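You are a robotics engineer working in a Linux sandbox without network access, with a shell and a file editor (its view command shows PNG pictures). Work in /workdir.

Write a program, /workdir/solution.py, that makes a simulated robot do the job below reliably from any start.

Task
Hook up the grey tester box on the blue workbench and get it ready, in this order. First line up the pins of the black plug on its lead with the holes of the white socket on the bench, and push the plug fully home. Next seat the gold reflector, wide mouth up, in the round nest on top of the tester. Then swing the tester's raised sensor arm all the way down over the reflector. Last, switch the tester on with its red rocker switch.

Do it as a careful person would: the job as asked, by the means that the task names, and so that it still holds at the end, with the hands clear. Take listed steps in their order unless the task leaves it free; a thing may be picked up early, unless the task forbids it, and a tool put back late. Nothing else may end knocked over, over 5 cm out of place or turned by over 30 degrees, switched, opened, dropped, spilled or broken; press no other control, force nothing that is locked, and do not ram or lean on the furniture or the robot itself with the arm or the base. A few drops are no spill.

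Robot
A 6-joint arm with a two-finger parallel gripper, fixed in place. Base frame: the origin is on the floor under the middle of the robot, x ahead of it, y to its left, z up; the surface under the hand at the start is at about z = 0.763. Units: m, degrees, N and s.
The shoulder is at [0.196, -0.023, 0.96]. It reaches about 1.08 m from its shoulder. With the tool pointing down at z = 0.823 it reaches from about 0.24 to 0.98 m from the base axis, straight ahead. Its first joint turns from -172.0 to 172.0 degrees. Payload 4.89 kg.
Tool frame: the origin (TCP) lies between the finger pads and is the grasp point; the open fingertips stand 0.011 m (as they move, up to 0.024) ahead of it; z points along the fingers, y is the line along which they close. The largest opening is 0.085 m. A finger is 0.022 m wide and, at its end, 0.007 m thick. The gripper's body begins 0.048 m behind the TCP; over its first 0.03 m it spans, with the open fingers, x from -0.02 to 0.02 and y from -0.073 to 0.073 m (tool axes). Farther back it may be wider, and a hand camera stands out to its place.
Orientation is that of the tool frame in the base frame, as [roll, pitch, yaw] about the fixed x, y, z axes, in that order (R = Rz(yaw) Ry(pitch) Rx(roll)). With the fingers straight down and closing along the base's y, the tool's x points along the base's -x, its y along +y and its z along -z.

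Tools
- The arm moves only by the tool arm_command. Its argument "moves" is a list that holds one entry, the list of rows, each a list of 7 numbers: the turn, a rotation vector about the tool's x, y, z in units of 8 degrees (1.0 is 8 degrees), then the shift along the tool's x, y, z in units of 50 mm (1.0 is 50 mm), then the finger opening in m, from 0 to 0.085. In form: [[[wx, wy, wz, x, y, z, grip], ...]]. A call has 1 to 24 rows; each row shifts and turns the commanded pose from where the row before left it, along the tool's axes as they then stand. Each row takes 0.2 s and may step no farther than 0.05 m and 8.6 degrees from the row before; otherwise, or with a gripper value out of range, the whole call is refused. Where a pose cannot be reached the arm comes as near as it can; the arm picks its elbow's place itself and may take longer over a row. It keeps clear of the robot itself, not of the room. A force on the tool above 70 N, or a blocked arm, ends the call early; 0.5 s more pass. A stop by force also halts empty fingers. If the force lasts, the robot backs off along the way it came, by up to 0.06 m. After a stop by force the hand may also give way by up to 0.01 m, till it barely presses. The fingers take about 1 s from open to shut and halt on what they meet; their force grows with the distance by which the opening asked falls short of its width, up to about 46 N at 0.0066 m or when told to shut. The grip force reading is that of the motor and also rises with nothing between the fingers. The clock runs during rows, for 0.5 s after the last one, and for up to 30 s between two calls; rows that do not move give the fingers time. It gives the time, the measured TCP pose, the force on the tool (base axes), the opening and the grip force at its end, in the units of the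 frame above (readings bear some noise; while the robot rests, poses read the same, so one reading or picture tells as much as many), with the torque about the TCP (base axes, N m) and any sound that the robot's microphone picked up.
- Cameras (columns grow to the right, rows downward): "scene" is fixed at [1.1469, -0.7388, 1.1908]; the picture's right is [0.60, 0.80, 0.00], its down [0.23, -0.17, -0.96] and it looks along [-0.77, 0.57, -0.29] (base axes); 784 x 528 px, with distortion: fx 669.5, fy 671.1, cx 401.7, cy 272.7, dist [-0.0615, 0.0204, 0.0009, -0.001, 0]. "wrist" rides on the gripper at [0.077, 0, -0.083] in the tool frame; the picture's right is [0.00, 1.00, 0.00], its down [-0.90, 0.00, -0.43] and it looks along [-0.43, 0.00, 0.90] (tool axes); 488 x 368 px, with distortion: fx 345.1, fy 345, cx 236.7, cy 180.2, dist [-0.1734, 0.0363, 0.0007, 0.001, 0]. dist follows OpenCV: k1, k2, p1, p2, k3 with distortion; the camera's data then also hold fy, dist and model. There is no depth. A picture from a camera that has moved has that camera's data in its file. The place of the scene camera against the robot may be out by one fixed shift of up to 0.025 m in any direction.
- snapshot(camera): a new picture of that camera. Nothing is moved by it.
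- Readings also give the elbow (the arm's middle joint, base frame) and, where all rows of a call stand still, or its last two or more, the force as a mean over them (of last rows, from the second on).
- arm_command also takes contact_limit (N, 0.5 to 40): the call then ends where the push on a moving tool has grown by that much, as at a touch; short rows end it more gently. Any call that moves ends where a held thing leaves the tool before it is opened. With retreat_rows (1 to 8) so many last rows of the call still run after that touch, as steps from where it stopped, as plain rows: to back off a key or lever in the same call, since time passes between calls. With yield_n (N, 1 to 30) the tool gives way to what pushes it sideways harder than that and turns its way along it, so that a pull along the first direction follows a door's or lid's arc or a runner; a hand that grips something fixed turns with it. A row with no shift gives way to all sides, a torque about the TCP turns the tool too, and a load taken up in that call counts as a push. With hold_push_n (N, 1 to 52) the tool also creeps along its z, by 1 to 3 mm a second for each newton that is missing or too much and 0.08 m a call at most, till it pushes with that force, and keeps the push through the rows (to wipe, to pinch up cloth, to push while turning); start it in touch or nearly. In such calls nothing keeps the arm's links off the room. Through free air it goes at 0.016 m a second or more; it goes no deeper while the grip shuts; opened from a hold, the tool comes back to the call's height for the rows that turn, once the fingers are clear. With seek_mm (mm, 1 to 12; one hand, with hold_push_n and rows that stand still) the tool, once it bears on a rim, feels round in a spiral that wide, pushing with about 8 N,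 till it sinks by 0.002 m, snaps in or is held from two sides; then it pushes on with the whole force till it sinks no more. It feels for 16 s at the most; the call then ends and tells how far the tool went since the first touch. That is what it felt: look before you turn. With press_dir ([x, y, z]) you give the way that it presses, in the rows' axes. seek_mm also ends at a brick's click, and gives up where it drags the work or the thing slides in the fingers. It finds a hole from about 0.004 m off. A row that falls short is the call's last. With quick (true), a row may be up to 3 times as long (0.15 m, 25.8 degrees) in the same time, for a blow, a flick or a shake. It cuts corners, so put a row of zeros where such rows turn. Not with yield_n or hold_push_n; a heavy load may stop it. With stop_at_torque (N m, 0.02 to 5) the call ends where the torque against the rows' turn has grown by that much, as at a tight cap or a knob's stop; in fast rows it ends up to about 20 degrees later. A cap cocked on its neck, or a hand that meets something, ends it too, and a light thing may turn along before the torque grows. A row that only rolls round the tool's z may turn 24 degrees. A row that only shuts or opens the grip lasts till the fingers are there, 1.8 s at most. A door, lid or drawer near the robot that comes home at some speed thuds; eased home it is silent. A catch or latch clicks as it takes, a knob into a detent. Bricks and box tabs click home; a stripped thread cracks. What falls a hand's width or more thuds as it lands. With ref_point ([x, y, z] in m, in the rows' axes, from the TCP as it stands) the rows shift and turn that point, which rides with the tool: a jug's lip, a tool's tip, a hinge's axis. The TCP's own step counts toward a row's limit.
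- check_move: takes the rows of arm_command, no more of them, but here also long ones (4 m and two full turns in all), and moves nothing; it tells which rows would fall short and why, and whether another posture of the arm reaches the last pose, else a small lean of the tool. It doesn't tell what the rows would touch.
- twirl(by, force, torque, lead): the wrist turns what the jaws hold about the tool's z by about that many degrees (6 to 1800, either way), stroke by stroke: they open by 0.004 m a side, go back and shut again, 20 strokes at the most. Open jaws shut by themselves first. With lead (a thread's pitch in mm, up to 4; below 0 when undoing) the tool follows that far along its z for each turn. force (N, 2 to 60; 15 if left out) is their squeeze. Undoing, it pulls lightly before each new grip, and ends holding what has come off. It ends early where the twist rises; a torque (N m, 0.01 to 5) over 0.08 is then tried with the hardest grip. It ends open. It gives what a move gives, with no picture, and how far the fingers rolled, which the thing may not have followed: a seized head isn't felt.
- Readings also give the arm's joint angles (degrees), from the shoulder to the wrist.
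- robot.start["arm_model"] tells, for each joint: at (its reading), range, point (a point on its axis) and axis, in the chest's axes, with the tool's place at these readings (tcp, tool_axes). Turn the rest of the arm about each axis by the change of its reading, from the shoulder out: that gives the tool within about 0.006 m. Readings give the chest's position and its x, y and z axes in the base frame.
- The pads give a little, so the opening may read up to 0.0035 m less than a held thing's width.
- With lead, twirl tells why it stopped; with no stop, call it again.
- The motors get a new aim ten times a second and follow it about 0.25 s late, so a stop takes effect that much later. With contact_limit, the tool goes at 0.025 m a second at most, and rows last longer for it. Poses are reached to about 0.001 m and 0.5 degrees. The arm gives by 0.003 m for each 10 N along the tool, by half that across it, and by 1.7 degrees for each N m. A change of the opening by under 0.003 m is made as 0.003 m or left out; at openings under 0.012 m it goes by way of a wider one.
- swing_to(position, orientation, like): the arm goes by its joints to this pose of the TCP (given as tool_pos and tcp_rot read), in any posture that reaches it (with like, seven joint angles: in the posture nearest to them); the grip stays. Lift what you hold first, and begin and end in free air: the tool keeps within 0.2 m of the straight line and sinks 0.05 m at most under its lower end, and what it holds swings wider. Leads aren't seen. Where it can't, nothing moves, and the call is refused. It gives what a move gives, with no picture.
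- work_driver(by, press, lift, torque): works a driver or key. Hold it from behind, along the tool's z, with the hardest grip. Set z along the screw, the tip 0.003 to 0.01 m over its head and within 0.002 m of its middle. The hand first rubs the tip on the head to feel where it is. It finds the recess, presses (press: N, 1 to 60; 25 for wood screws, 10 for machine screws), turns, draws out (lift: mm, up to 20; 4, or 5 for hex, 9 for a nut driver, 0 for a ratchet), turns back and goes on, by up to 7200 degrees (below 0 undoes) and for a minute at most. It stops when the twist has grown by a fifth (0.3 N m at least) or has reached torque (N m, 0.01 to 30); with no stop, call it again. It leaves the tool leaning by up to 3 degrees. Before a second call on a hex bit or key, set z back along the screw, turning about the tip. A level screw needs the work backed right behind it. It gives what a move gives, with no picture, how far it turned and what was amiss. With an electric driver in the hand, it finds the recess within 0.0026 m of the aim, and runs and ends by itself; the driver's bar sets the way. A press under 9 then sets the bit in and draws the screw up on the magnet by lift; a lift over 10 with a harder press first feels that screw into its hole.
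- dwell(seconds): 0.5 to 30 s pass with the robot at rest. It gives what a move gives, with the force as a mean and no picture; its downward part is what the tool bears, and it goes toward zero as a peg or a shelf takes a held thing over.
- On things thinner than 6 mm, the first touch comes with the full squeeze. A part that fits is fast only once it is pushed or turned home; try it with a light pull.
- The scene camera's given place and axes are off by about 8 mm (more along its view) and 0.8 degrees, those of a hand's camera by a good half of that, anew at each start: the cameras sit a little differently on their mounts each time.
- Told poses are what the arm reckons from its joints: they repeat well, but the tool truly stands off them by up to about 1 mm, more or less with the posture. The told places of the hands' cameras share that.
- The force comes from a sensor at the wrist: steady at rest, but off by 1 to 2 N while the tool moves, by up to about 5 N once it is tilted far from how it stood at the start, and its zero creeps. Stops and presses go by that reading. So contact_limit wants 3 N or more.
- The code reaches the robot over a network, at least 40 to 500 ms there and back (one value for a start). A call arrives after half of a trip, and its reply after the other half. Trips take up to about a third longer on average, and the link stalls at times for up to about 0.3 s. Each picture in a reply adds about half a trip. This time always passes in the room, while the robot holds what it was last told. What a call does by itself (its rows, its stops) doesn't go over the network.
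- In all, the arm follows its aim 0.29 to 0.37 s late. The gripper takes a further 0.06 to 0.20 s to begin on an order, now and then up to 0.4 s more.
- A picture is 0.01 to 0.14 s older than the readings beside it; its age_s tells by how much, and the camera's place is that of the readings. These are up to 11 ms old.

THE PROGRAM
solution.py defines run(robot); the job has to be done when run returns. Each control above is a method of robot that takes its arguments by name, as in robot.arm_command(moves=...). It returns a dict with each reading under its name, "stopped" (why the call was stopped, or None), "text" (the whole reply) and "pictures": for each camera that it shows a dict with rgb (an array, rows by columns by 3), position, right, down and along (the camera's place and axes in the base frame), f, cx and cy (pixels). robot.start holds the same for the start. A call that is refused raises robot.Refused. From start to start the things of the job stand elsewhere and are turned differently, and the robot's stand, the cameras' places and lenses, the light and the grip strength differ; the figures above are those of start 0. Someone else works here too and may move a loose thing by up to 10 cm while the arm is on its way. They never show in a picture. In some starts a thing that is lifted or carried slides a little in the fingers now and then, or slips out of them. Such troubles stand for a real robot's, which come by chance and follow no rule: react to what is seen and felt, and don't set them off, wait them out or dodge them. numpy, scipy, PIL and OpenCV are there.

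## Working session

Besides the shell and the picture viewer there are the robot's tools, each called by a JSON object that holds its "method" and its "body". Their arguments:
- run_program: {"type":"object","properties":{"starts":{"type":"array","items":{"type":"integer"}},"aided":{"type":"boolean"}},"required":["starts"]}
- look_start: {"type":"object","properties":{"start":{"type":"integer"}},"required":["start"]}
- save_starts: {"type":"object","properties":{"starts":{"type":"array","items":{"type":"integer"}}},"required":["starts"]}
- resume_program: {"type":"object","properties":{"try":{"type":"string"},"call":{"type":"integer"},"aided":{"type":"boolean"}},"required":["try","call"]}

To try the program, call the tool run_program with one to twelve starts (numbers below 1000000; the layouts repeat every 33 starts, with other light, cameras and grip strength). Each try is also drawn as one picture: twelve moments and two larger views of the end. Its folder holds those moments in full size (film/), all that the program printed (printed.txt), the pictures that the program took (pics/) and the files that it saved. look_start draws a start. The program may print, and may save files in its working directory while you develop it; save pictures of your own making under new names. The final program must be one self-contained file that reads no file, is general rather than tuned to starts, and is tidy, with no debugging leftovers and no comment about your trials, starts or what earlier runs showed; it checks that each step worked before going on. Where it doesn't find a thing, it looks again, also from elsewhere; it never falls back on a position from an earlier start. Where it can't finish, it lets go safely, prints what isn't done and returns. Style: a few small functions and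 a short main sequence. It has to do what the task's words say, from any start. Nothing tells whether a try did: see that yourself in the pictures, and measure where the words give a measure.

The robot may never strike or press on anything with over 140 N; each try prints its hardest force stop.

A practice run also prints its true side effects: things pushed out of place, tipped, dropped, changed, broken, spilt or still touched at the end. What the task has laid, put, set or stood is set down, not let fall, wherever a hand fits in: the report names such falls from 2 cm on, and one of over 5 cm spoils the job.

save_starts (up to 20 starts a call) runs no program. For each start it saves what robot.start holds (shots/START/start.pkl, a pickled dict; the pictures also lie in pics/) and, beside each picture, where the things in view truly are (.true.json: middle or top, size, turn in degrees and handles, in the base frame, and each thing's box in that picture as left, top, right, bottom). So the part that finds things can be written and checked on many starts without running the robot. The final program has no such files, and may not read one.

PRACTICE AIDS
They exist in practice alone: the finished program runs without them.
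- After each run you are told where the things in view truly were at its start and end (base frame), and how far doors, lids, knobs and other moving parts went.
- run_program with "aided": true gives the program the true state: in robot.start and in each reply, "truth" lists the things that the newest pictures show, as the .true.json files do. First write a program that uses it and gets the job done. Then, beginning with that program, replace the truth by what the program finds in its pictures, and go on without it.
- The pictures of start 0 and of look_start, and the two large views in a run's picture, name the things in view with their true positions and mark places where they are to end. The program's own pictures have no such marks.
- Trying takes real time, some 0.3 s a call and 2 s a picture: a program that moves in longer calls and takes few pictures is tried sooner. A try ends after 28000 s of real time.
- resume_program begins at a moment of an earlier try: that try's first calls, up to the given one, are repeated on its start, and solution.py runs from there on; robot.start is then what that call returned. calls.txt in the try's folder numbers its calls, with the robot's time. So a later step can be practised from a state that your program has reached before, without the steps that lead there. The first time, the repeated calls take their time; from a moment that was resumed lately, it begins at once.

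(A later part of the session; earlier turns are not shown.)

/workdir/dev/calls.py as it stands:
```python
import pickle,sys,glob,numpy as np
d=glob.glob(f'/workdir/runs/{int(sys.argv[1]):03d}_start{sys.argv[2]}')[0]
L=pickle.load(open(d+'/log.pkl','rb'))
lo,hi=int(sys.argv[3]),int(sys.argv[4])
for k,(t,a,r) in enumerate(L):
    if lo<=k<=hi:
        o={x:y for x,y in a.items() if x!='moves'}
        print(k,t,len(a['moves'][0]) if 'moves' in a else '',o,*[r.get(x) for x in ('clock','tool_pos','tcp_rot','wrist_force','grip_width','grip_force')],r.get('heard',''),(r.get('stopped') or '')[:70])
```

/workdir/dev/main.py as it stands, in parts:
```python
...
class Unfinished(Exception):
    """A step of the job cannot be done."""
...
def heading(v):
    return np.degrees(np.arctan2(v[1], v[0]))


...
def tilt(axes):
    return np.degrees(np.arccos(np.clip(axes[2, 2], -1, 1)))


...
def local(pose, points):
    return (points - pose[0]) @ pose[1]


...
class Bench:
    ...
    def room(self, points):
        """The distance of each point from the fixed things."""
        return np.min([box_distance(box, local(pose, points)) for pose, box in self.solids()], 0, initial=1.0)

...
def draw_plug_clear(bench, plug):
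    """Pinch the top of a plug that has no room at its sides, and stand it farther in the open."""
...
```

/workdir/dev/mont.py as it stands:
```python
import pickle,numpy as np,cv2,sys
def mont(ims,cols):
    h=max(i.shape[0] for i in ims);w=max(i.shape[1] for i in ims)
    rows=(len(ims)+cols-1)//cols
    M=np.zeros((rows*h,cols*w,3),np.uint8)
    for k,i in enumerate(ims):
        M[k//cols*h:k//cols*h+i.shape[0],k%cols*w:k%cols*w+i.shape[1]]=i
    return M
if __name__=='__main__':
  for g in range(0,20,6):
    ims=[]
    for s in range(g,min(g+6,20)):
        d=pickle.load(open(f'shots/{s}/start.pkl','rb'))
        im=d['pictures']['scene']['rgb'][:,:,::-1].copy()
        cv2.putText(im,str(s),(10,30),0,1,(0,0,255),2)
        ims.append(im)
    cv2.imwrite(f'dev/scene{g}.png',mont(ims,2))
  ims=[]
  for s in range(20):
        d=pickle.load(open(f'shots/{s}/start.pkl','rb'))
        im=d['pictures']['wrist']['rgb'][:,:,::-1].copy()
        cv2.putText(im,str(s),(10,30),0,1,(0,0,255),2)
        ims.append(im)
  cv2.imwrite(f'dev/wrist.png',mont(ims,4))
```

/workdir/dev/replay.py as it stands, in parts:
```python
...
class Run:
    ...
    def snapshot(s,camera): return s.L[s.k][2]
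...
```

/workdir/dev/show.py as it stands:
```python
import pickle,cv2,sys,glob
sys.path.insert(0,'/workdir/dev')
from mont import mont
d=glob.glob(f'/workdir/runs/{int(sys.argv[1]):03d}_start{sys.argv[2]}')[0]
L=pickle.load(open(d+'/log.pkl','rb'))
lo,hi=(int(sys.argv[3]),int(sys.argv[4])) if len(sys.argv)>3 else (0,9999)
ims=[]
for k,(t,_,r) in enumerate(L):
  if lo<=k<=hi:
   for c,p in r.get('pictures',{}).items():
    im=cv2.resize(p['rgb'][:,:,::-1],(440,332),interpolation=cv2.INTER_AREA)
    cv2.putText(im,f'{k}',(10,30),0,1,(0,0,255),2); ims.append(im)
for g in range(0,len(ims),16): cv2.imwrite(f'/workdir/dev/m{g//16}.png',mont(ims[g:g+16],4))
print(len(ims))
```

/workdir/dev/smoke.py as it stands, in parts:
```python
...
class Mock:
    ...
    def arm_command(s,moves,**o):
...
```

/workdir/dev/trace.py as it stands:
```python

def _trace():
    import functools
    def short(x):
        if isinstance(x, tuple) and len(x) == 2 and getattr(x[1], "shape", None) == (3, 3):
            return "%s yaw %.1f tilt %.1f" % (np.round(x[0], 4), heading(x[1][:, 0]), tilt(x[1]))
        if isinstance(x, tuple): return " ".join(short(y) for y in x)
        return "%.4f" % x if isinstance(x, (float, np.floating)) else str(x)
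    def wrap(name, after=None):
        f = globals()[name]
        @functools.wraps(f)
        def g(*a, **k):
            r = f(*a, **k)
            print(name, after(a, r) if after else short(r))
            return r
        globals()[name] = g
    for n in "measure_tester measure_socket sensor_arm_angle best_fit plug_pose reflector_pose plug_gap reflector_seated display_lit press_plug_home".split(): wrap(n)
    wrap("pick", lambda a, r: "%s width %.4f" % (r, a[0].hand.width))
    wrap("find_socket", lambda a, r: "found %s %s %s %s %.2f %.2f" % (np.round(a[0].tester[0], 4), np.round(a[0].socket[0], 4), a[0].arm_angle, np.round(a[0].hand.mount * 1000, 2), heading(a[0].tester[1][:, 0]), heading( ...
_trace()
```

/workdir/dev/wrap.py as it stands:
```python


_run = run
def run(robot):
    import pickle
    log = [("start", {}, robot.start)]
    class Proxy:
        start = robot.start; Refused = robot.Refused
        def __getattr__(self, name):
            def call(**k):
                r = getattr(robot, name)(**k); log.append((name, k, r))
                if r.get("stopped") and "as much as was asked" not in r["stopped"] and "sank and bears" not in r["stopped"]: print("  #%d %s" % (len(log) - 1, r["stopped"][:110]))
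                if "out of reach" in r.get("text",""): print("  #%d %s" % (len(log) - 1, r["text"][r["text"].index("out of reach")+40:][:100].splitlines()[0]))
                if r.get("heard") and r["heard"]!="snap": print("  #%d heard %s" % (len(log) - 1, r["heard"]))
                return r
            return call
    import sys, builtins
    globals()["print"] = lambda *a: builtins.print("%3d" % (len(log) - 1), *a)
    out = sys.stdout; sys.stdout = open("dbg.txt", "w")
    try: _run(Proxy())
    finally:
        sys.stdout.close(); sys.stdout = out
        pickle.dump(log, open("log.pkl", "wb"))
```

```bash
cd /workdir/dev; cat > wrapclear.py <<'EOF'

def _force_clear():
    real = bring_plug
    state = [0]
    def once(bench, plug, way):
        state[0] += 1
        if state[0] > 1 or bench.room(plug[0]) < 0.07: return real(bench, plug, way)
        rng = np.random.default_rng(int(abs(plug[0][0]) * 1e5))
        keep = bench.hand.cheapest
        def noisy(options):
            stops = keep([(c + rng.uniform(0, 1) * 5 if c > 7 else rng.uniform(0, 5), s) for c, s in options])
            print("forced clear", np.round(local(plug, stops[-1][0]), 3), "side %.0f tilt %.0f" % (heading(plug[1].T @ stops[-1][1][:, 0]), 180 - tilt(stops[-1][1])))
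            return stops
        bench.hand.cheapest = noisy
        draw_plug_clear(bench, plug)
        del bench.hand.cheapest
        return False
    globals()["bring_plug"] = once
    def stop(bench): raise Unfinished("test ends here")
    globals()["seat_reflector"] = stop
_force_clear()
EOF
cat main.py trace.py wrapclear.py wrap.py > ../solution.py
```

```text
(no output)
```

{"method": "run_program", "body": {"starts": [27,62,56,57,35]}}

```text
start 27: the program ran to its end; ended at 336 s after 166 calls; force stops 0; side effects: none; picture: runs/029_start27/film.png
truly, at the start (base frame, m): tester plug middle [0.749, -0.17, 0.783], turned 149.0 degrees; socket middle [0.827, -0.145, 0.789], turned 45.0 degrees; gold reflector middle [0.453, -0.311, 0.782], turned -79.0 degrees; tester nest top [0.558, -0.505, 0.803], turned 45.0 degrees; sensor arm middle [0.52, -0.37, 0.911], turned to 120.0 degrees (shut 0.0, open 120.0); power switch middle [0.653, -0.493, 0.809], turned to -12.0 degrees (shut -12.0, open 12.0); reflector middle [0.301, -0.653, 0.786], turned -143.0 degrees; reflector middle [0.239, -0.721, 0.786], turned -119.0 degrees; reflector middle [0.18, -0.784, 0.786], turned 108.0 degrees; grey work tray middle [0.274, -0.751, 0.773], turned 47.0 degrees; reflector middle [0.361, -0.718, 0.786], turned -179.0 degrees; frosted lens middle [0.388, -0.552, 0.764], turned 45.0 degrees; reflector middle [0.306, -0.778, 0.786], turned 75.0 degrees
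truly, at the end (base frame, m): tester plug middle [0.828, -0.145, 0.806], turned 46.0 degrees; socket middle [0.827, -0.145, 0.789], turned 45.0 degrees; gold reflector middle [0.453, -0.311, 0.782], turned -79.0 degrees; tester nest top [0.558, -0.505, 0.803], turned 45.0 degrees; sensor arm middle [0.52, -0.37, 0.911], turned to 120.0 degrees (shut 0.0, open 120.0); power switch middle [0.653, -0.493, 0.809], turned to -12.0 degrees (shut -12.0, open 12.0); tester lead middle [0.705, -0.25, 0.778]; job card middle [0.983, -0.116, 0.759], turned 133.0 degrees; bench scale middle [0.991, -0.307, 0.767], turned 41.0 degrees; reset button middle [0.893, -0.424, 0.798], slid to -0.0 (shut 0.0, open 0.003); count button middle [0.868, -0.449, 0.798], slid to -0.0 (shut 0.0, open 0.003); test button middle [0.683, -0.463, 0.808], slid to -0.0 (shut 0.0, open 0.003); bench scale tare button middle [1.09, -0.335, 0.777], slid to -0.0 (shut 0.0, open 0.002); rubber stamp middle [0.873, -0.548, 0.797], turned 45.0 degrees
truly, parts that move: sensor arm turns from 0 (shut) to 120 (open) degrees: 120 at the start, 120 to 120 on the way, 120 at the end; power switch turns from -12 (shut) to 12 (open) degrees: -12 at the start, -12 to -12 on the way, -12 at the end; test button slides from 0 (shut) to 3 (open) mm: -0 at the start, -0 to -0 on the way, -0 at the end; count button slides from 0 (shut) to 3 (open) mm: -0 at the start, -0 to -0 on the way, -0 at the end; reset button slides from 0 (shut) to 3 (open) mm: -0 at the start, -0 to -0 on the way, -0 at the end; bench scale tare button slides from 0 (shut) to 2 (open) mm: -0 at the start, -0 to -0 on the way, -0 at the end

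start 62: the program ran to its end; ended at 212 s after 102 calls; force stops 0; side effects: none; picture: runs/029_start62/film.png
truly, at the start (base frame, m): tester plug middle [0.592, -0.315, 0.784], turned -88.0 degrees; socket middle [0.885, -0.129, 0.794], turned 47.0 degrees; gold reflector middle [0.417, -0.167, 0.786], turned 4.0 degrees; tester nest top [0.626, -0.496, 0.808], turned 47.0 degrees; sensor arm middle [0.584, -0.363, 0.915], turned to 120.0 degrees (shut 0.0, open 120.0); power switch middle [0.72, -0.482, 0.813], turned to -12.0 degrees (shut -12.0, open 12.0); tester lead middle [0.606, -0.303, 0.776]; test button middle [0.75, -0.451, 0.812], slid to -0.0 (shut 0.0, open 0.003); frosted lens middle [0.457, -0.549, 0.768], turned 47.0 degrees
truly, at the end (base frame, m): tester plug middle [0.885, -0.129, 0.81], turned 47.0 degrees; socket middle [0.885, -0.129, 0.794], turned 47.0 degrees; gold reflector middle [0.417, -0.167, 0.786], turned 4.0 degrees; tester nest top [0.626, -0.496, 0.808], turned 47.0 degrees; sensor arm middle [0.584, -0.363, 0.915], turned to 120.0 degrees (shut 0.0, open 120.0); power switch middle [0.72, -0.482, 0.813], turned to -12.0 degrees (shut -12.0, open 12.0); tester lead middle [0.754, -0.23, 0.802]; job card middle [1.039, -0.096, 0.763], turned 135.0 degrees; bench scale middle [1.053, -0.286, 0.772], turned 43.0 degrees; reset button middle [0.959, -0.406, 0.802], slid to -0.0 (shut 0.0, open 0.003); count button middle [0.934, -0.432, 0.802], slid to -0.0 (shut 0.0, open 0.003); test button middle [0.75, -0.451, 0.812], slid to -0.0 (shut 0.0, open 0.003); rubber stamp middle [0.942, -0.531, 0.802], turned 47.0 degrees
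truly, parts that move: sensor arm turns from 0 (shut) to 120 (open) degrees: 120 at the start, 120 to 120 on the way, 120 at the end; power switch turns from -12 (shut) to 12 (open) degrees: -12 at the start, -12 to -12 on the way, -12 at the end; test button slides from 0 (shut) to 3 (open) mm: -0 at the start, -0 to -0 on the way, -0 at the end; count button slides from 0 (shut) to 3 (open) mm: -0 at the start, -0 to -0 on the way, -0 at the end; reset button slides from 0 (shut) to 3 (open) mm: -0 at the start, -0 to -0 on the way, -0 at the end; bench scale tare button slides from 0 (shut) to 2 (open) mm: -0 at the start, -0 to -0 on the way, -0 at the end

start 56: the program ran to its end; ended at 177 s after 80 calls; force stops 0; side effects: none; picture: runs/029_start56/film.png
truly, at the start (base frame, m): tester plug middle [0.744, -0.419, 0.784], turned -148.0 degrees; socket middle [0.813, -0.195, 0.791], turned 40.0 degrees; gold reflector middle [0.1, -0.382, 0.783], turned -132.0 degrees; tester nest top [0.51, -0.526, 0.805], turned 40.0 degrees; sensor arm middle [0.485, -0.389, 0.912], turned to 120.0 degrees (shut 0.0, open 120.0); power switch middle [0.606, -0.524, 0.81], turned to -12.0 degrees (shut -12.0, open 12.0); reflector middle [0.24, -0.649, 0.787], turned -148.0 degrees; frosted lens middle [0.336, -0.557, 0.765], turned 40.0 degrees; black lens tray middle [0.362, -0.591, 0.769], turned 37.0 degrees; reflector middle [0.171, -0.71, 0.787], turned -124.0 degrees; reflector middle [0.293, -0.719, 0.787], turned 175.0 degrees; frosted lens middle [0.39, -0.627, 0.765], turned 40.0 degrees; grey work tray middle [0.203, -0.744, 0.775], turned 42.0 degrees; reflector middle [0.233, -0.774, 0.787], turned 69.0 degrees; reflector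 middle [0.107, -0.768, 0.787], turned 103.0 degrees
truly, at the end (base frame, m): tester plug middle [0.813, -0.195, 0.807], turned 40.0 degrees; socket middle [0.813, -0.195, 0.791], turned 40.0 degrees; gold reflector middle [0.1, -0.382, 0.783], turned -132.0 degrees; tester nest top [0.51, -0.526, 0.805], turned 40.0 degrees; sensor arm middle [0.485, -0.389, 0.912], turned to 120.0 degrees (shut 0.0, open 120.0); power switch middle [0.606, -0.524, 0.81], turned to -12.0 degrees (shut -12.0, open 12.0); tester lead middle [0.677, -0.282, 0.779]; job card middle [0.97, -0.18, 0.76], turned 128.0 degrees; bench scale middle [0.96, -0.371, 0.769], turned 36.0 degrees; reset button middle [0.852, -0.478, 0.799], slid to -0.0 (shut 0.0, open 0.003); count button middle [0.824, -0.501, 0.799], slid to -0.0 (shut 0.0, open 0.003); test button middle [0.638, -0.497, 0.809], slid to -0.0 (shut 0.0, open 0.003); bench scale tare button middle [1.055, -0.409, 0.779], slid to -0.0 (shut 0.0, open 0.002); rubber stamp middle [0.819, -0.6, 0.799], turned 40.0 degrees
truly, parts that move: sensor arm turns from 0 (shut) to 120 (open) degrees: 120 at the start, 120 to 120 on the way, 120 at the end; power switch turns from -12 (shut) to 12 (open) degrees: -12 at the start, -12 to -12 on the way, -12 at the end; test button slides from 0 (shut) to 3 (open) mm: -0 at the start, -0 to -0 on the way, -0 at the end; count button slides from 0 (shut) to 3 (open) mm: -0 at the start, -0 to -0 on the way, -0 at the end; reset button slides from 0 (shut) to 3 (open) mm: -0 at the start, -0 to -0 on the way, -0 at the end; bench scale tare button slides from 0 (shut) to 2 (open) mm: -0 at the start, -0 to -0 on the way, -0 at the end

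start 57: the program ran to its end; ended at 172 s after 80 calls; force stops 0; side effects: none; picture: runs/029_start57/film.png
truly, at the start (base frame, m): tester plug middle [0.738, -0.365, 0.776], turned 141.0 degrees; socket middle [0.806, -0.234, 0.782], turned 39.0 degrees; gold reflector middle [0.47, -0.291, 0.775], turned 157.0 degrees; tester nest top [0.499, -0.561, 0.796], turned 39.0 degrees; sensor arm middle [0.476, -0.424, 0.904], turned to 120.0 degrees (shut 0.0, open 120.0); power switch middle [0.594, -0.56, 0.802], turned to -12.0 degrees (shut -12.0, open 12.0)
truly, at the end (base frame, m): tester plug middle [0.806, -0.234, 0.799], turned 39.0 degrees; socket middle [0.806, -0.234, 0.782], turned 39.0 degrees; gold reflector middle [0.47, -0.291, 0.775], turned 157.0 degrees; tester nest top [0.499, -0.561, 0.796], turned 39.0 degrees; sensor arm middle [0.476, -0.424, 0.904], turned to 120.0 degrees (shut 0.0, open 120.0); power switch middle [0.594, -0.56, 0.802], turned to -12.0 degrees (shut -12.0, open 12.0); tester lead middle [0.671, -0.326, 0.775]; job card middle [0.964, -0.222, 0.751], turned 127.0 degrees; bench scale middle [0.951, -0.412, 0.76], turned 35.0 degrees; reset button middle [0.841, -0.518, 0.79], slid to -0.0 (shut 0.0, open 0.003); count button middle [0.813, -0.54, 0.79], slid to -0.0 (shut 0.0, open 0.003); test button middle [0.627, -0.534, 0.8], slid to -0.0 (shut 0.0, open 0.003); bench scale tare button middle [1.046, -0.451, 0.77], slid to -0.0 (shut 0.0, open 0.002); rubber stamp middle [0.807, -0.639, 0.79], turned 39.0 degrees
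truly, parts that move: sensor arm turns from 0 (shut) to 120 (open) degrees: 120 at the start, 120 to 120 on the way, 120 at the end; power switch turns from -12 (shut) to 12 (open) degrees: -12 at the start, -12 to -12 on the way, -12 at the end; test button slides from 0 (shut) to 3 (open) mm: -0 at the start, -0 to -0 on the way, -0 at the end; count button slides from 0 (shut) to 3 (open) mm: -0 at the start, -0 to -0 on the way, -0 at the end; reset button slides from 0 (shut) to 3 (open) mm: -0 at the start, -0 to -0 on the way, -0 at the end; bench scale tare button slides from 0 (shut) to 2 (open) mm: -0 at the start, -0 to -0 on the way, -0 at the end

start 35: the program ran to its end; ended at 163 s after 86 calls; force stops 0; side effects: none; picture: runs/029_start35/film.png
truly, at the start (base frame, m): tester plug middle [0.636, -0.318, 0.774], turned 174.0 degrees; socket middle [0.848, -0.247, 0.781], turned 41.0 degrees; gold reflector middle [0.462, -0.287, 0.774], turned 85.0 degrees; tester nest top [0.552, -0.585, 0.795], turned 41.0 degrees; sensor arm middle [0.525, -0.448, 0.903], turned to 120.0 degrees (shut 0.0, open 120.0); power switch middle [0.648, -0.58, 0.801], turned to -12.0 degrees (shut -12.0, open 12.0); tester lead middle [0.628, -0.37, 0.763]
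truly, at the end (base frame, m): tester plug middle [0.848, -0.247, 0.798], turned 41.0 degrees; socket middle [0.848, -0.247, 0.781], turned 41.0 degrees; gold reflector middle [0.462, -0.287, 0.774], turned 85.0 degrees; tester nest top [0.552, -0.585, 0.795], turned 41.0 degrees; sensor arm middle [0.525, -0.448, 0.903], turned to 120.0 degrees (shut 0.0, open 120.0); power switch middle [0.648, -0.58, 0.801], turned to -12.0 degrees (shut -12.0, open 12.0); tester lead middle [0.717, -0.341, 0.772]; job card middle [1.005, -0.23, 0.75], turned 129.0 degrees; bench scale middle [0.999, -0.421, 0.759], turned 37.0 degrees; reset button middle [0.893, -0.53, 0.789], slid to -0.0 (shut 0.0, open 0.003); count button middle [0.866, -0.553, 0.789], slid to -0.0 (shut 0.0, open 0.003); test button middle [0.68, -0.553, 0.799], slid to -0.0 (shut 0.0, open 0.003); rubber stamp middle [0.863, -0.652, 0.789], turned 41.0 degrees
truly, parts that move: sensor arm turns from 0 (shut) to 120 (open) degrees: 120 at the start, 120 to 120 on the way, 120 at the end; power switch turns from -12 (shut) to 12 (open) degrees: -12 at the start, -12 to -12 on the way, -12 at the end; test button slides from 0 (shut) to 3 (open) mm: -0 at the start, -0 to -0 on the way, -0 at the end; count button slides from 0 (shut) to 3 (open) mm: -0 at the start, -0 to -0 on the way, -0 at the end; reset button slides from 0 (shut) to 3 (open) mm: -0 at the start, -0 to -0 on the way, -0 at the end; bench scale tare button slides from 0 (shut) to 2 (open) mm: -0 at the start, -0 to -0 on the way, -0 at the end
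```

```bash
cd /workdir/dev; for s in 27 62 56 57 35; do echo "== $s"; grep -v "find_socket\|measure_\|best_fit\|sensor_arm" ../runs/029_start$s/dbg.txt | cut -c1-130 ; done
```

```text
== 27
 41 plug_pose [ 0.7489 -0.1699  0.7928] yaw 149.1 tilt 2.8
 48 pick True width 0.0356
 61 plug_pose [ 0.7467 -0.1664  0.7927] yaw 148.6 tilt 2.7
 68 pick True width 0.0356
 81 plug_pose [ 0.7452 -0.1652  0.7925] yaw 150.0 tilt 2.6
 88 pick True width 0.0352
 89   #89 stopped in row 4: the held thing left the tool; the commanded pose is now the measured one
100 plug_pose [ 0.7459 -0.165   0.7927] yaw 149.6 tilt 2.7
107 pick True width 0.0356
120 plug_pose [ 0.7428 -0.1655  0.7925] yaw 151.0 tilt 3.4
127 pick False width 0.0464
136 plug_pose [ 0.7427 -0.1653  0.7929] yaw 151.0 tilt 3.5
142 pick True width 0.0360
154 plug_gap -0.0005
164 plug_gap -0.0004
164 press_plug_home True
164 Stopped: test ends here. Not done: stop, swing sensor arm, switch on
== 62
 29 plug_pose [ 0.5868 -0.3166  0.7919] yaw -89.0 tilt 33.1
 37 pick True width 0.0359
 50 plug_pose [ 0.599  -0.2873  0.7928] yaw -96.8 tilt 31.8
 52 forced clear [ 0.    -0.018  0.022] side 90 tilt 52
 57 pick True width 0.0343
 71 plug_pose [ 0.6165 -0.2685  0.7913] yaw -105.1 tilt 34.9
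 77 pick True width 0.0359
 90 plug_gap -0.0003
100 plug_gap -0.0005
100 press_plug_home True
100 Stopped: test ends here. Not done: stop, swing sensor arm, switch on
== 56
 29 plug_pose [ 0.7446 -0.419   0.7947] yaw -147.4 tilt 0.6
 31 forced clear [0.001 0.    0.028] side -180 tilt 20
 36 pick True width 0.0360
 49 plug_pose [ 0.778  -0.4067  0.7945] yaw -129.0 tilt 0.5
 55 pick True width 0.0360
 68 plug_gap -0.0003
 78 plug_gap -0.0008
 78 press_plug_home True
 78 Stopped: test ends here. Not done: stop, swing sensor arm, switch on
== 57
 29 plug_pose [ 0.7379 -0.3658  0.7849] yaw 140.8 tilt 5.7
 31 forced clear [-0.     0.018  0.022] side 90 tilt 26
 37 pick True width 0.0355
 50 plug_pose [ 0.7338 -0.3856  0.7812] yaw 126.1 tilt 26.6
 56 pick True width 0.0360
 68 plug_gap -0.0007
 78 plug_gap -0.0006
 78 press_plug_home True
 78 Stopped: test ends here. Not done: stop, swing sensor arm, switch on
== 35
 35 plug_pose [ 0.6362 -0.3161  0.7843] yaw 174.0 tilt 15.4
 37 forced clear [ 0.    -0.001  0.028] side 90 tilt 35
 43 pick True width 0.0344
 56 plug_pose [ 0.6316 -0.3109  0.7847] yaw 178.7 tilt 6.2
 62 pick True width 0.0360
 74 plug_gap -0.0000
 84 plug_gap -0.0005
 84 press_plug_home True
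 84 Stopped: test ends here. Not done: stop, swing sensor arm, switch on
```

```bash
cd /workdir/dev; python calls.py 29 27 45 54; python calls.py 29 27 67 72;  python calls.py 29 27 87 92; python calls.py 29 27 122 128; echo; python calls.py 29 35 42 48; echo; python calls.py 29 56 35 41; python show.py 29 27 45 54
```

```text
45 arm_command 22 {} 86.7 [0.7506, -0.1665, 0.8747] [-179.9, -2.5, -121.0] [-0.5, -0.3, -0.6] 0.0464 0.1  
46 snapshot  {'camera': 'wrist'} None None None None None None  
47 arm_command 13 {'contact_limit': 6} 90.5 [0.7494, -0.1686, 0.82] [-179.4, -2.8, -121.1] [-0.5, -0.1, 1.7] 0.0464 0.6  
48 arm_command 1 {} 92.2 [0.7494, -0.1684, 0.8195] [-179.6, -2.9, -120.8] [-0.4, 0.3, 0.2] 0.0356 46.6  
49 arm_command 4 {'contact_limit': 10} 95.2 [0.7232, -0.2005, 0.8319] [-179.6, -0.3, -120.8] [-0.3, 0.3, -0.5] 0.0356 46.4  
50 arm_command 14 {'contact_limit': 4} 97.1 [0.7238, -0.2007, 0.8203] [-179.6, -0.3, -120.8] [0.1, 0.8, 0.6] 0.0356 47.1  stopped in row 6: the force on the tool changed by as much as was aske
51 arm_command 1 {} 98.6 [0.7231, -0.1995, 0.8203] [-179.6, -0.3, -120.8] [-0.2, 0.4, 0.4] 0.0468 0.1  
52 arm_command 6 {} 100.6 [0.7227, -0.1996, 0.8796] [-179.6, -0.3, -120.8] [0.1, 1.1, -0.3] 0.0468 0.0  
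53 arm_command 1 {} 102.3 [0.7228, -0.1997, 0.8796] [180.0, 0.0, -120.8] [0.0, 0.4, -0.2] 0.0852 0.0  
54 arm_command 12 {} 105.7 [0.6543, -0.1273, 1.0886] [-179.8, 0.3, 156.1] [-0.6, -0.3, -0.3] 0.0852 0.0  
67 arm_command 12 {'contact_limit': 6} 130.9 [0.7476, -0.1646, 0.8193] [179.5, -2.8, -121.6] [0.5, -0.1, 1.0] 0.0464 0.0  
68 arm_command 1 {} 132.6 [0.7474, -0.1647, 0.8201] [179.6, -2.8, -121.6] [0.1, 0.0, 1.5] 0.0356 46.9  
69 arm_command 4 {'contact_limit': 10} 135.5 [0.7209, -0.1964, 0.8319] [179.9, -0.2, -121.5] [-0.2, 0.7, -0.3] 0.0356 47.4  
70 arm_command 14 {'contact_limit': 4} 137.4 [0.7211, -0.1964, 0.8203] [179.9, -0.3, -121.5] [0.2, 0.3, 0.8] 0.0352 46.6  stopped in row 5: the force on the tool changed by as much as was aske
71 arm_command 1 {} 138.8 [0.7211, -0.1963, 0.8204] [179.9, -0.3, -121.5] [-0.1, 0.3, 0.9] 0.0464 0.0  
72 arm_command 5 {} 140.8 [0.7209, -0.1962, 0.8803] [179.9, -0.3, -121.5] [-0.2, 0.3, -0.6] 0.0464 0.0  
87 arm_command 12 {'contact_limit': 6} 171.1 [0.7468, -0.1643, 0.82] [-179.9, -2.8, -120.0] [-0.4, 0.6, 0.2] 0.0464 0.7  
88 arm_command 1 {} 172.8 [0.7469, -0.1648, 0.8206] [-179.8, -2.7, -119.9] [-0.5, 0.5, 1.0] 0.0352 46.9  
89 arm_command 4 {'contact_limit': 10} 175.8 [0.7204, -0.1963, 0.8328] [-179.7, -0.3, -119.9] [-0.5, 0.5, 0.0] 0.0004 0.7  stopped in row 4: the held thing left the tool; the commanded pose is 
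90 arm_command 1 {} 177.7 [0.7205, -0.1964, 0.8328] [-179.7, -0.3, -119.9] [-0.6, 0.1, 0.0] 0.0456 0.1  
91 arm_command 6 {} 179.8 [0.7199, -0.1963, 0.8926] [-179.7, -0.3, -119.9] [-1.1, -0.3, -0.1] 0.0456 0.1  
92 arm_command 1 {} 181.5 [0.7199, -0.1963, 0.8926] [-179.7, -0.3, -119.9] [-0.9, -0.3, -0.4] 0.0852 0.1  
122 arm_command 1 {} 239.4 [0.7616, -0.11, 0.9893] [180.0, 0.1, 76.6] [-1.3, -0.4, -0.3] 0.0464 0.0  
123 arm_command 13 {} 242.9 [0.7573, -0.1689, 0.864] [-176.8, -15.2, 150.0] [-1.4, 0.5, 0.5] 0.0464 0.1  
124 snapshot  {'camera': 'wrist'} None None None None None None  
125 arm_command 12 {'contact_limit': 6} 246.5 [0.7447, -0.165, 0.8164] [-176.5, -14.8, 149.9] [-0.4, 0.3, 1.4] 0.0464 0.2  stopped in row 12: the force on the tool changed by as much as was ask
126 arm_command 1 {} 247.6 [0.7447, -0.165, 0.8165] [-176.5, -14.8, 149.9] [-0.2, 0.1, 0.9] 0.0464 0.2  
127 arm_command 5 {} 249.5 [0.76, -0.1691, 0.8738] [-176.5, -14.8, 149.9] [-0.8, -0.6, 0.5] 0.0464 0.0  
128 arm_command 1 {} 251.2 [0.76, -0.1692, 0.8738] [-176.5, -14.8, 149.9] [-0.7, -0.5, 0.4] 0.0852 0.1  

42 arm_command 13 {'contact_limit': 6} 72.7 [0.6371, -0.3081, 0.8118] [-180.0, -35.4, -96.3] [1.2, -3.0, -0.1] 0.0464 0.0  
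43 arm_command 1 {} 74.3 [0.6371, -0.308, 0.8121] [-179.9, -35.4, -96.4] [1.5, -2.9, 0.1] 0.0344 54.7  
44 arm_command 5 {'contact_limit': 10} 77.3 [0.6295, -0.2763, 0.825] [-179.9, -20.0, -96.3] [-0.1, -1.8, -0.4] 0.0344 54.6  
45 arm_command 14 {'contact_limit': 4} 79.0 [0.6298, -0.2768, 0.8144] [-179.9, -20.1, -96.3] [0.4, -2.3, 0.0] 0.0344 54.9  stopped in row 6: the force on the tool changed by as much as was aske
46 arm_command 1 {} 80.5 [0.6295, -0.2759, 0.8145] [-179.9, -20.1, -96.3] [-0.1, -2.4, 0.2] 0.0455 0.1  
47 arm_command 5 {} 82.3 [0.6317, -0.2563, 0.8706] [-179.9, -20.1, -96.3] [0.0, -1.9, -0.6] 0.0455 0.1  
48 arm_command 1 {} 83.9 [0.6317, -0.2563, 0.8706] [-179.9, -20.1, -96.3] [0.2, -1.9, -0.8] 0.0851 0.0  

35 arm_command 12 {'contact_limit': 6} 72.3 [0.7447, -0.42, 0.823] [179.5, -20.3, 32.7] [0.2, -0.3, -0.3] 0.0464 0.1  
36 arm_command 1 {} 74.1 [0.7446, -0.4201, 0.8232] [179.5, -20.3, 32.7] [-0.1, -0.2, 0.1] 0.036 57.8  
37 arm_command 4 {'contact_limit': 10} 77.2 [0.7816, -0.4063, 0.8352] [180.0, -20.3, 32.6] [-1.3, -0.3, -0.8] 0.036 57.5  
38 arm_command 14 {'contact_limit': 4} 79.1 [0.7817, -0.4065, 0.8232] [180.0, -20.3, 32.6] [0.4, -0.6, 1.3] 0.036 57.7  stopped in row 5: the force on the tool changed by as much as was aske
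39 arm_command 1 {} 80.8 [0.7816, -0.4065, 0.8232] [180.0, -20.3, 32.6] [-0.1, -0.2, 0.2] 0.0456 0.1  
40 arm_command 6 {} 83.0 [0.7643, -0.4181, 0.8797] [180.0, -20.3, 32.6] [-0.3, -0.5, -1.1] 0.0456 0.1  
41 arm_command 1 {} 84.8 [0.7643, -0.418, 0.8797] [180.0, -20.3, 32.6] [-0.4, -0.6, -1.1] 0.0852 0.0  
1
```

View /workdir/dev/m0.png

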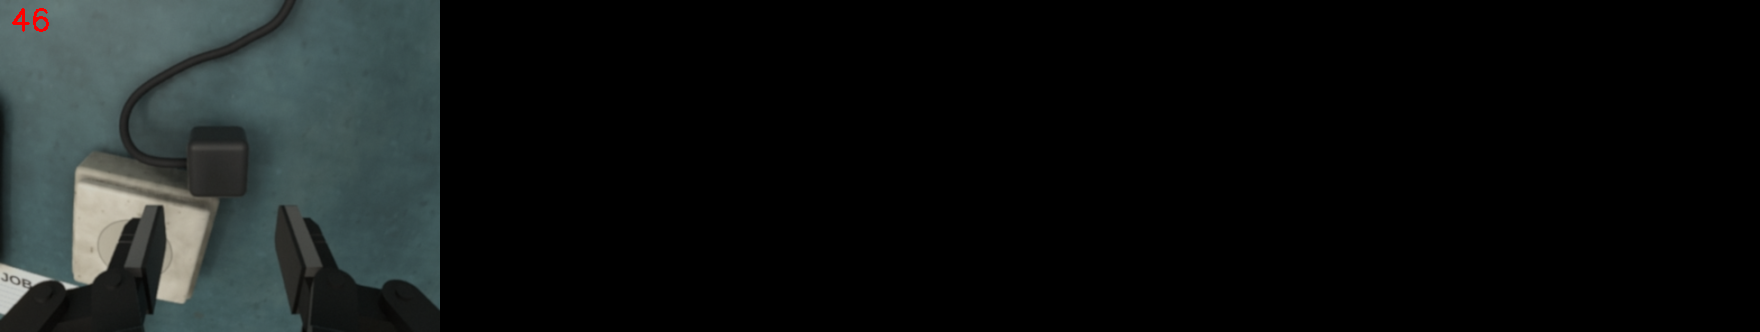

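```bash
cd /workdir/dev; python calls.py 29 27 141 150; cat > /tmp/test_spring.py <<'EOF'


def run(robot):
    shots = []
    def shot(): shots.append(robot.snapshot(camera="wrist")["pictures"]["wrist"]["rgb"][:, :, ::-1])
    shot()
    robot.arm_command(moves=[[[0] * 6 + [0.046]]]); shot()
    robot.arm_command(moves=[[[0, 0, 0, 0, 0, -0.3, 0.046]] * 2]); shot()
    robot.dwell(seconds=3); shot()
    cv2.imwrite("seq.png", np.hstack(shots))
EOF
cat main.py /tmp/test_spring.py > ../solution.py
```

```text
141 arm_command 12 {'contact_limit': 6} 275.5 [0.7433, -0.1643, 0.8122] [-176.3, -14.9, 150.3] [-0.1, -0.2, 0.4] 0.0464 0.0  
142 arm_command 1 {} 277.8 [0.7434, -0.1643, 0.8124] [-176.3, -14.9, 150.0] [-1.4, 0.1, 2.9] 0.036 45.5  
143 arm_command 19 {} 282.5 [0.8264, -0.1456, 0.8773] [179.9, -15.4, 45.5] [-1.2, -0.5, -0.4] 0.0364 45.7  
144 snapshot  {'camera': 'wrist'} None None None None None None  
145 arm_command 3 {} 284.5 [0.8288, -0.1441, 0.8662] [-179.9, -9.7, 45.7] [-0.9, -0.6, 0.5] 0.0364 46.2  
146 arm_command 6 {'contact_limit': 5} 286.6 [0.8279, -0.1432, 0.852] [-179.8, -9.7, 45.5] [-1.0, 0.0, -0.3] 0.0364 45.7  stopped in row 6: the force on the tool changed by as much as was aske
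147 arm_command 10 {'hold_push_n': 48, 'press_dir': [-0.16848937956500257, 0.003440747209365852, 0.9856974638460025], 'seek_mm': 5} 296.7 [0.8288, -0.1444, 0.8379] [-179.7, -10.8, 45.8] [-5.4, 3.2, 4.6] 0.036 44.6 snap stopped in row 10: it sank and bears again, or is held from two sides;
148 arm_command 1 {} 298.6 [0.8288, -0.1444, 0.8379] [-179.6, -10.8, 45.7] [-0.6, 0.0, 0.5] 0.0548 0.0  
149 arm_command 5 {} 300.5 [0.8221, -0.1529, 0.8957] [-179.6, -10.8, 45.7] [-1.2, 0.6, 0.0] 0.0548 0.1  
150 arm_command 1 {} 302.2 [0.8221, -0.1528, 0.8957] [-179.6, -10.8, 45.7] [-1.5, 1.0, 0.1] 0.0852 0.0  
```

{"method": "resume_program", "body": {"try": "029_start27", "call": 50}}

```text
start 27: the program ran to its end; ended at 105 s after 7 calls; force stops 0; side effects: none; picture: runs/030_start27/film.png
truly, at the start (base frame, m): tester plug middle [0.749, -0.17, 0.783], turned 149.0 degrees; socket middle [0.827, -0.145, 0.789], turned 45.0 degrees; gold reflector middle [0.453, -0.311, 0.782], turned -79.0 degrees; tester nest top [0.558, -0.505, 0.803], turned 45.0 degrees; sensor arm middle [0.52, -0.37, 0.911], turned to 120.0 degrees (shut 0.0, open 120.0); power switch middle [0.653, -0.493, 0.809], turned to -12.0 degrees (shut -12.0, open 12.0); reflector middle [0.301, -0.653, 0.786], turned -143.0 degrees; reflector middle [0.239, -0.721, 0.786], turned -119.0 degrees; reflector middle [0.18, -0.784, 0.786], turned 108.0 degrees; grey work tray middle [0.274, -0.751, 0.773], turned 47.0 degrees; reflector middle [0.361, -0.718, 0.786], turned -179.0 degrees; frosted lens middle [0.388, -0.552, 0.764], turned 45.0 degrees; reflector middle [0.306, -0.778, 0.786], turned 75.0 degrees
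truly, at the end (base frame, m): tester plug middle [0.747, -0.167, 0.783], turned 149.0 degrees; socket middle [0.827, -0.145, 0.789], turned 45.0 degrees; gold reflector middle [0.453, -0.311, 0.782], turned -79.0 degrees; tester nest top [0.558, -0.505, 0.803], turned 45.0 degrees; sensor arm middle [0.52, -0.37, 0.911], turned to 120.0 degrees (shut 0.0, open 120.0); power switch middle [0.653, -0.493, 0.809], turned to -12.0 degrees (shut -12.0, open 12.0); tester lead middle [0.7, -0.256, 0.771]; test button middle [0.683, -0.463, 0.808], slid to -0.0 (shut 0.0, open 0.003); reset button middle [0.893, -0.424, 0.798], slid to -0.0 (shut 0.0, open 0.003); job card middle [0.983, -0.116, 0.759], turned 133.0 degrees; count button middle [0.868, -0.449, 0.798], slid to -0.0 (shut 0.0, open 0.003); bench scale middle [0.991, -0.307, 0.767], turned 41.0 degrees; rubber stamp middle [0.873, -0.548, 0.797], turned 45.0 degrees; ink pad middle [0.753, -0.57, 0.766], turned 45.0 degrees; bench scale tare button middle [1.09, -0.335, 0.777], slid to -0.0 (shut 0.0, open 0.002)
truly, parts that move: sensor arm turns from 0 (shut) to 120 (open) degrees: 120 at the start, 120 to 120 on the way, 120 at the end; power switch turns from -12 (shut) to 12 (open) degrees: -12 at the start, -12 to -12 on the way, -12 at the end; test button slides from 0 (shut) to 3 (open) mm: -0 at the start, -0 to -0 on the way, -0 at the end; count button slides from 0 (shut) to 3 (open) mm: -0 at the start, -0 to -0 on the way, -0 at the end; reset button slides from 0 (shut) to 3 (open) mm: -0 at the start, -0 to -0 on the way, -0 at the end; bench scale tare button slides from 0 (shut) to 2 (open) mm: -0 at the start, -0 to -0 on the way, -0 at the end
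```

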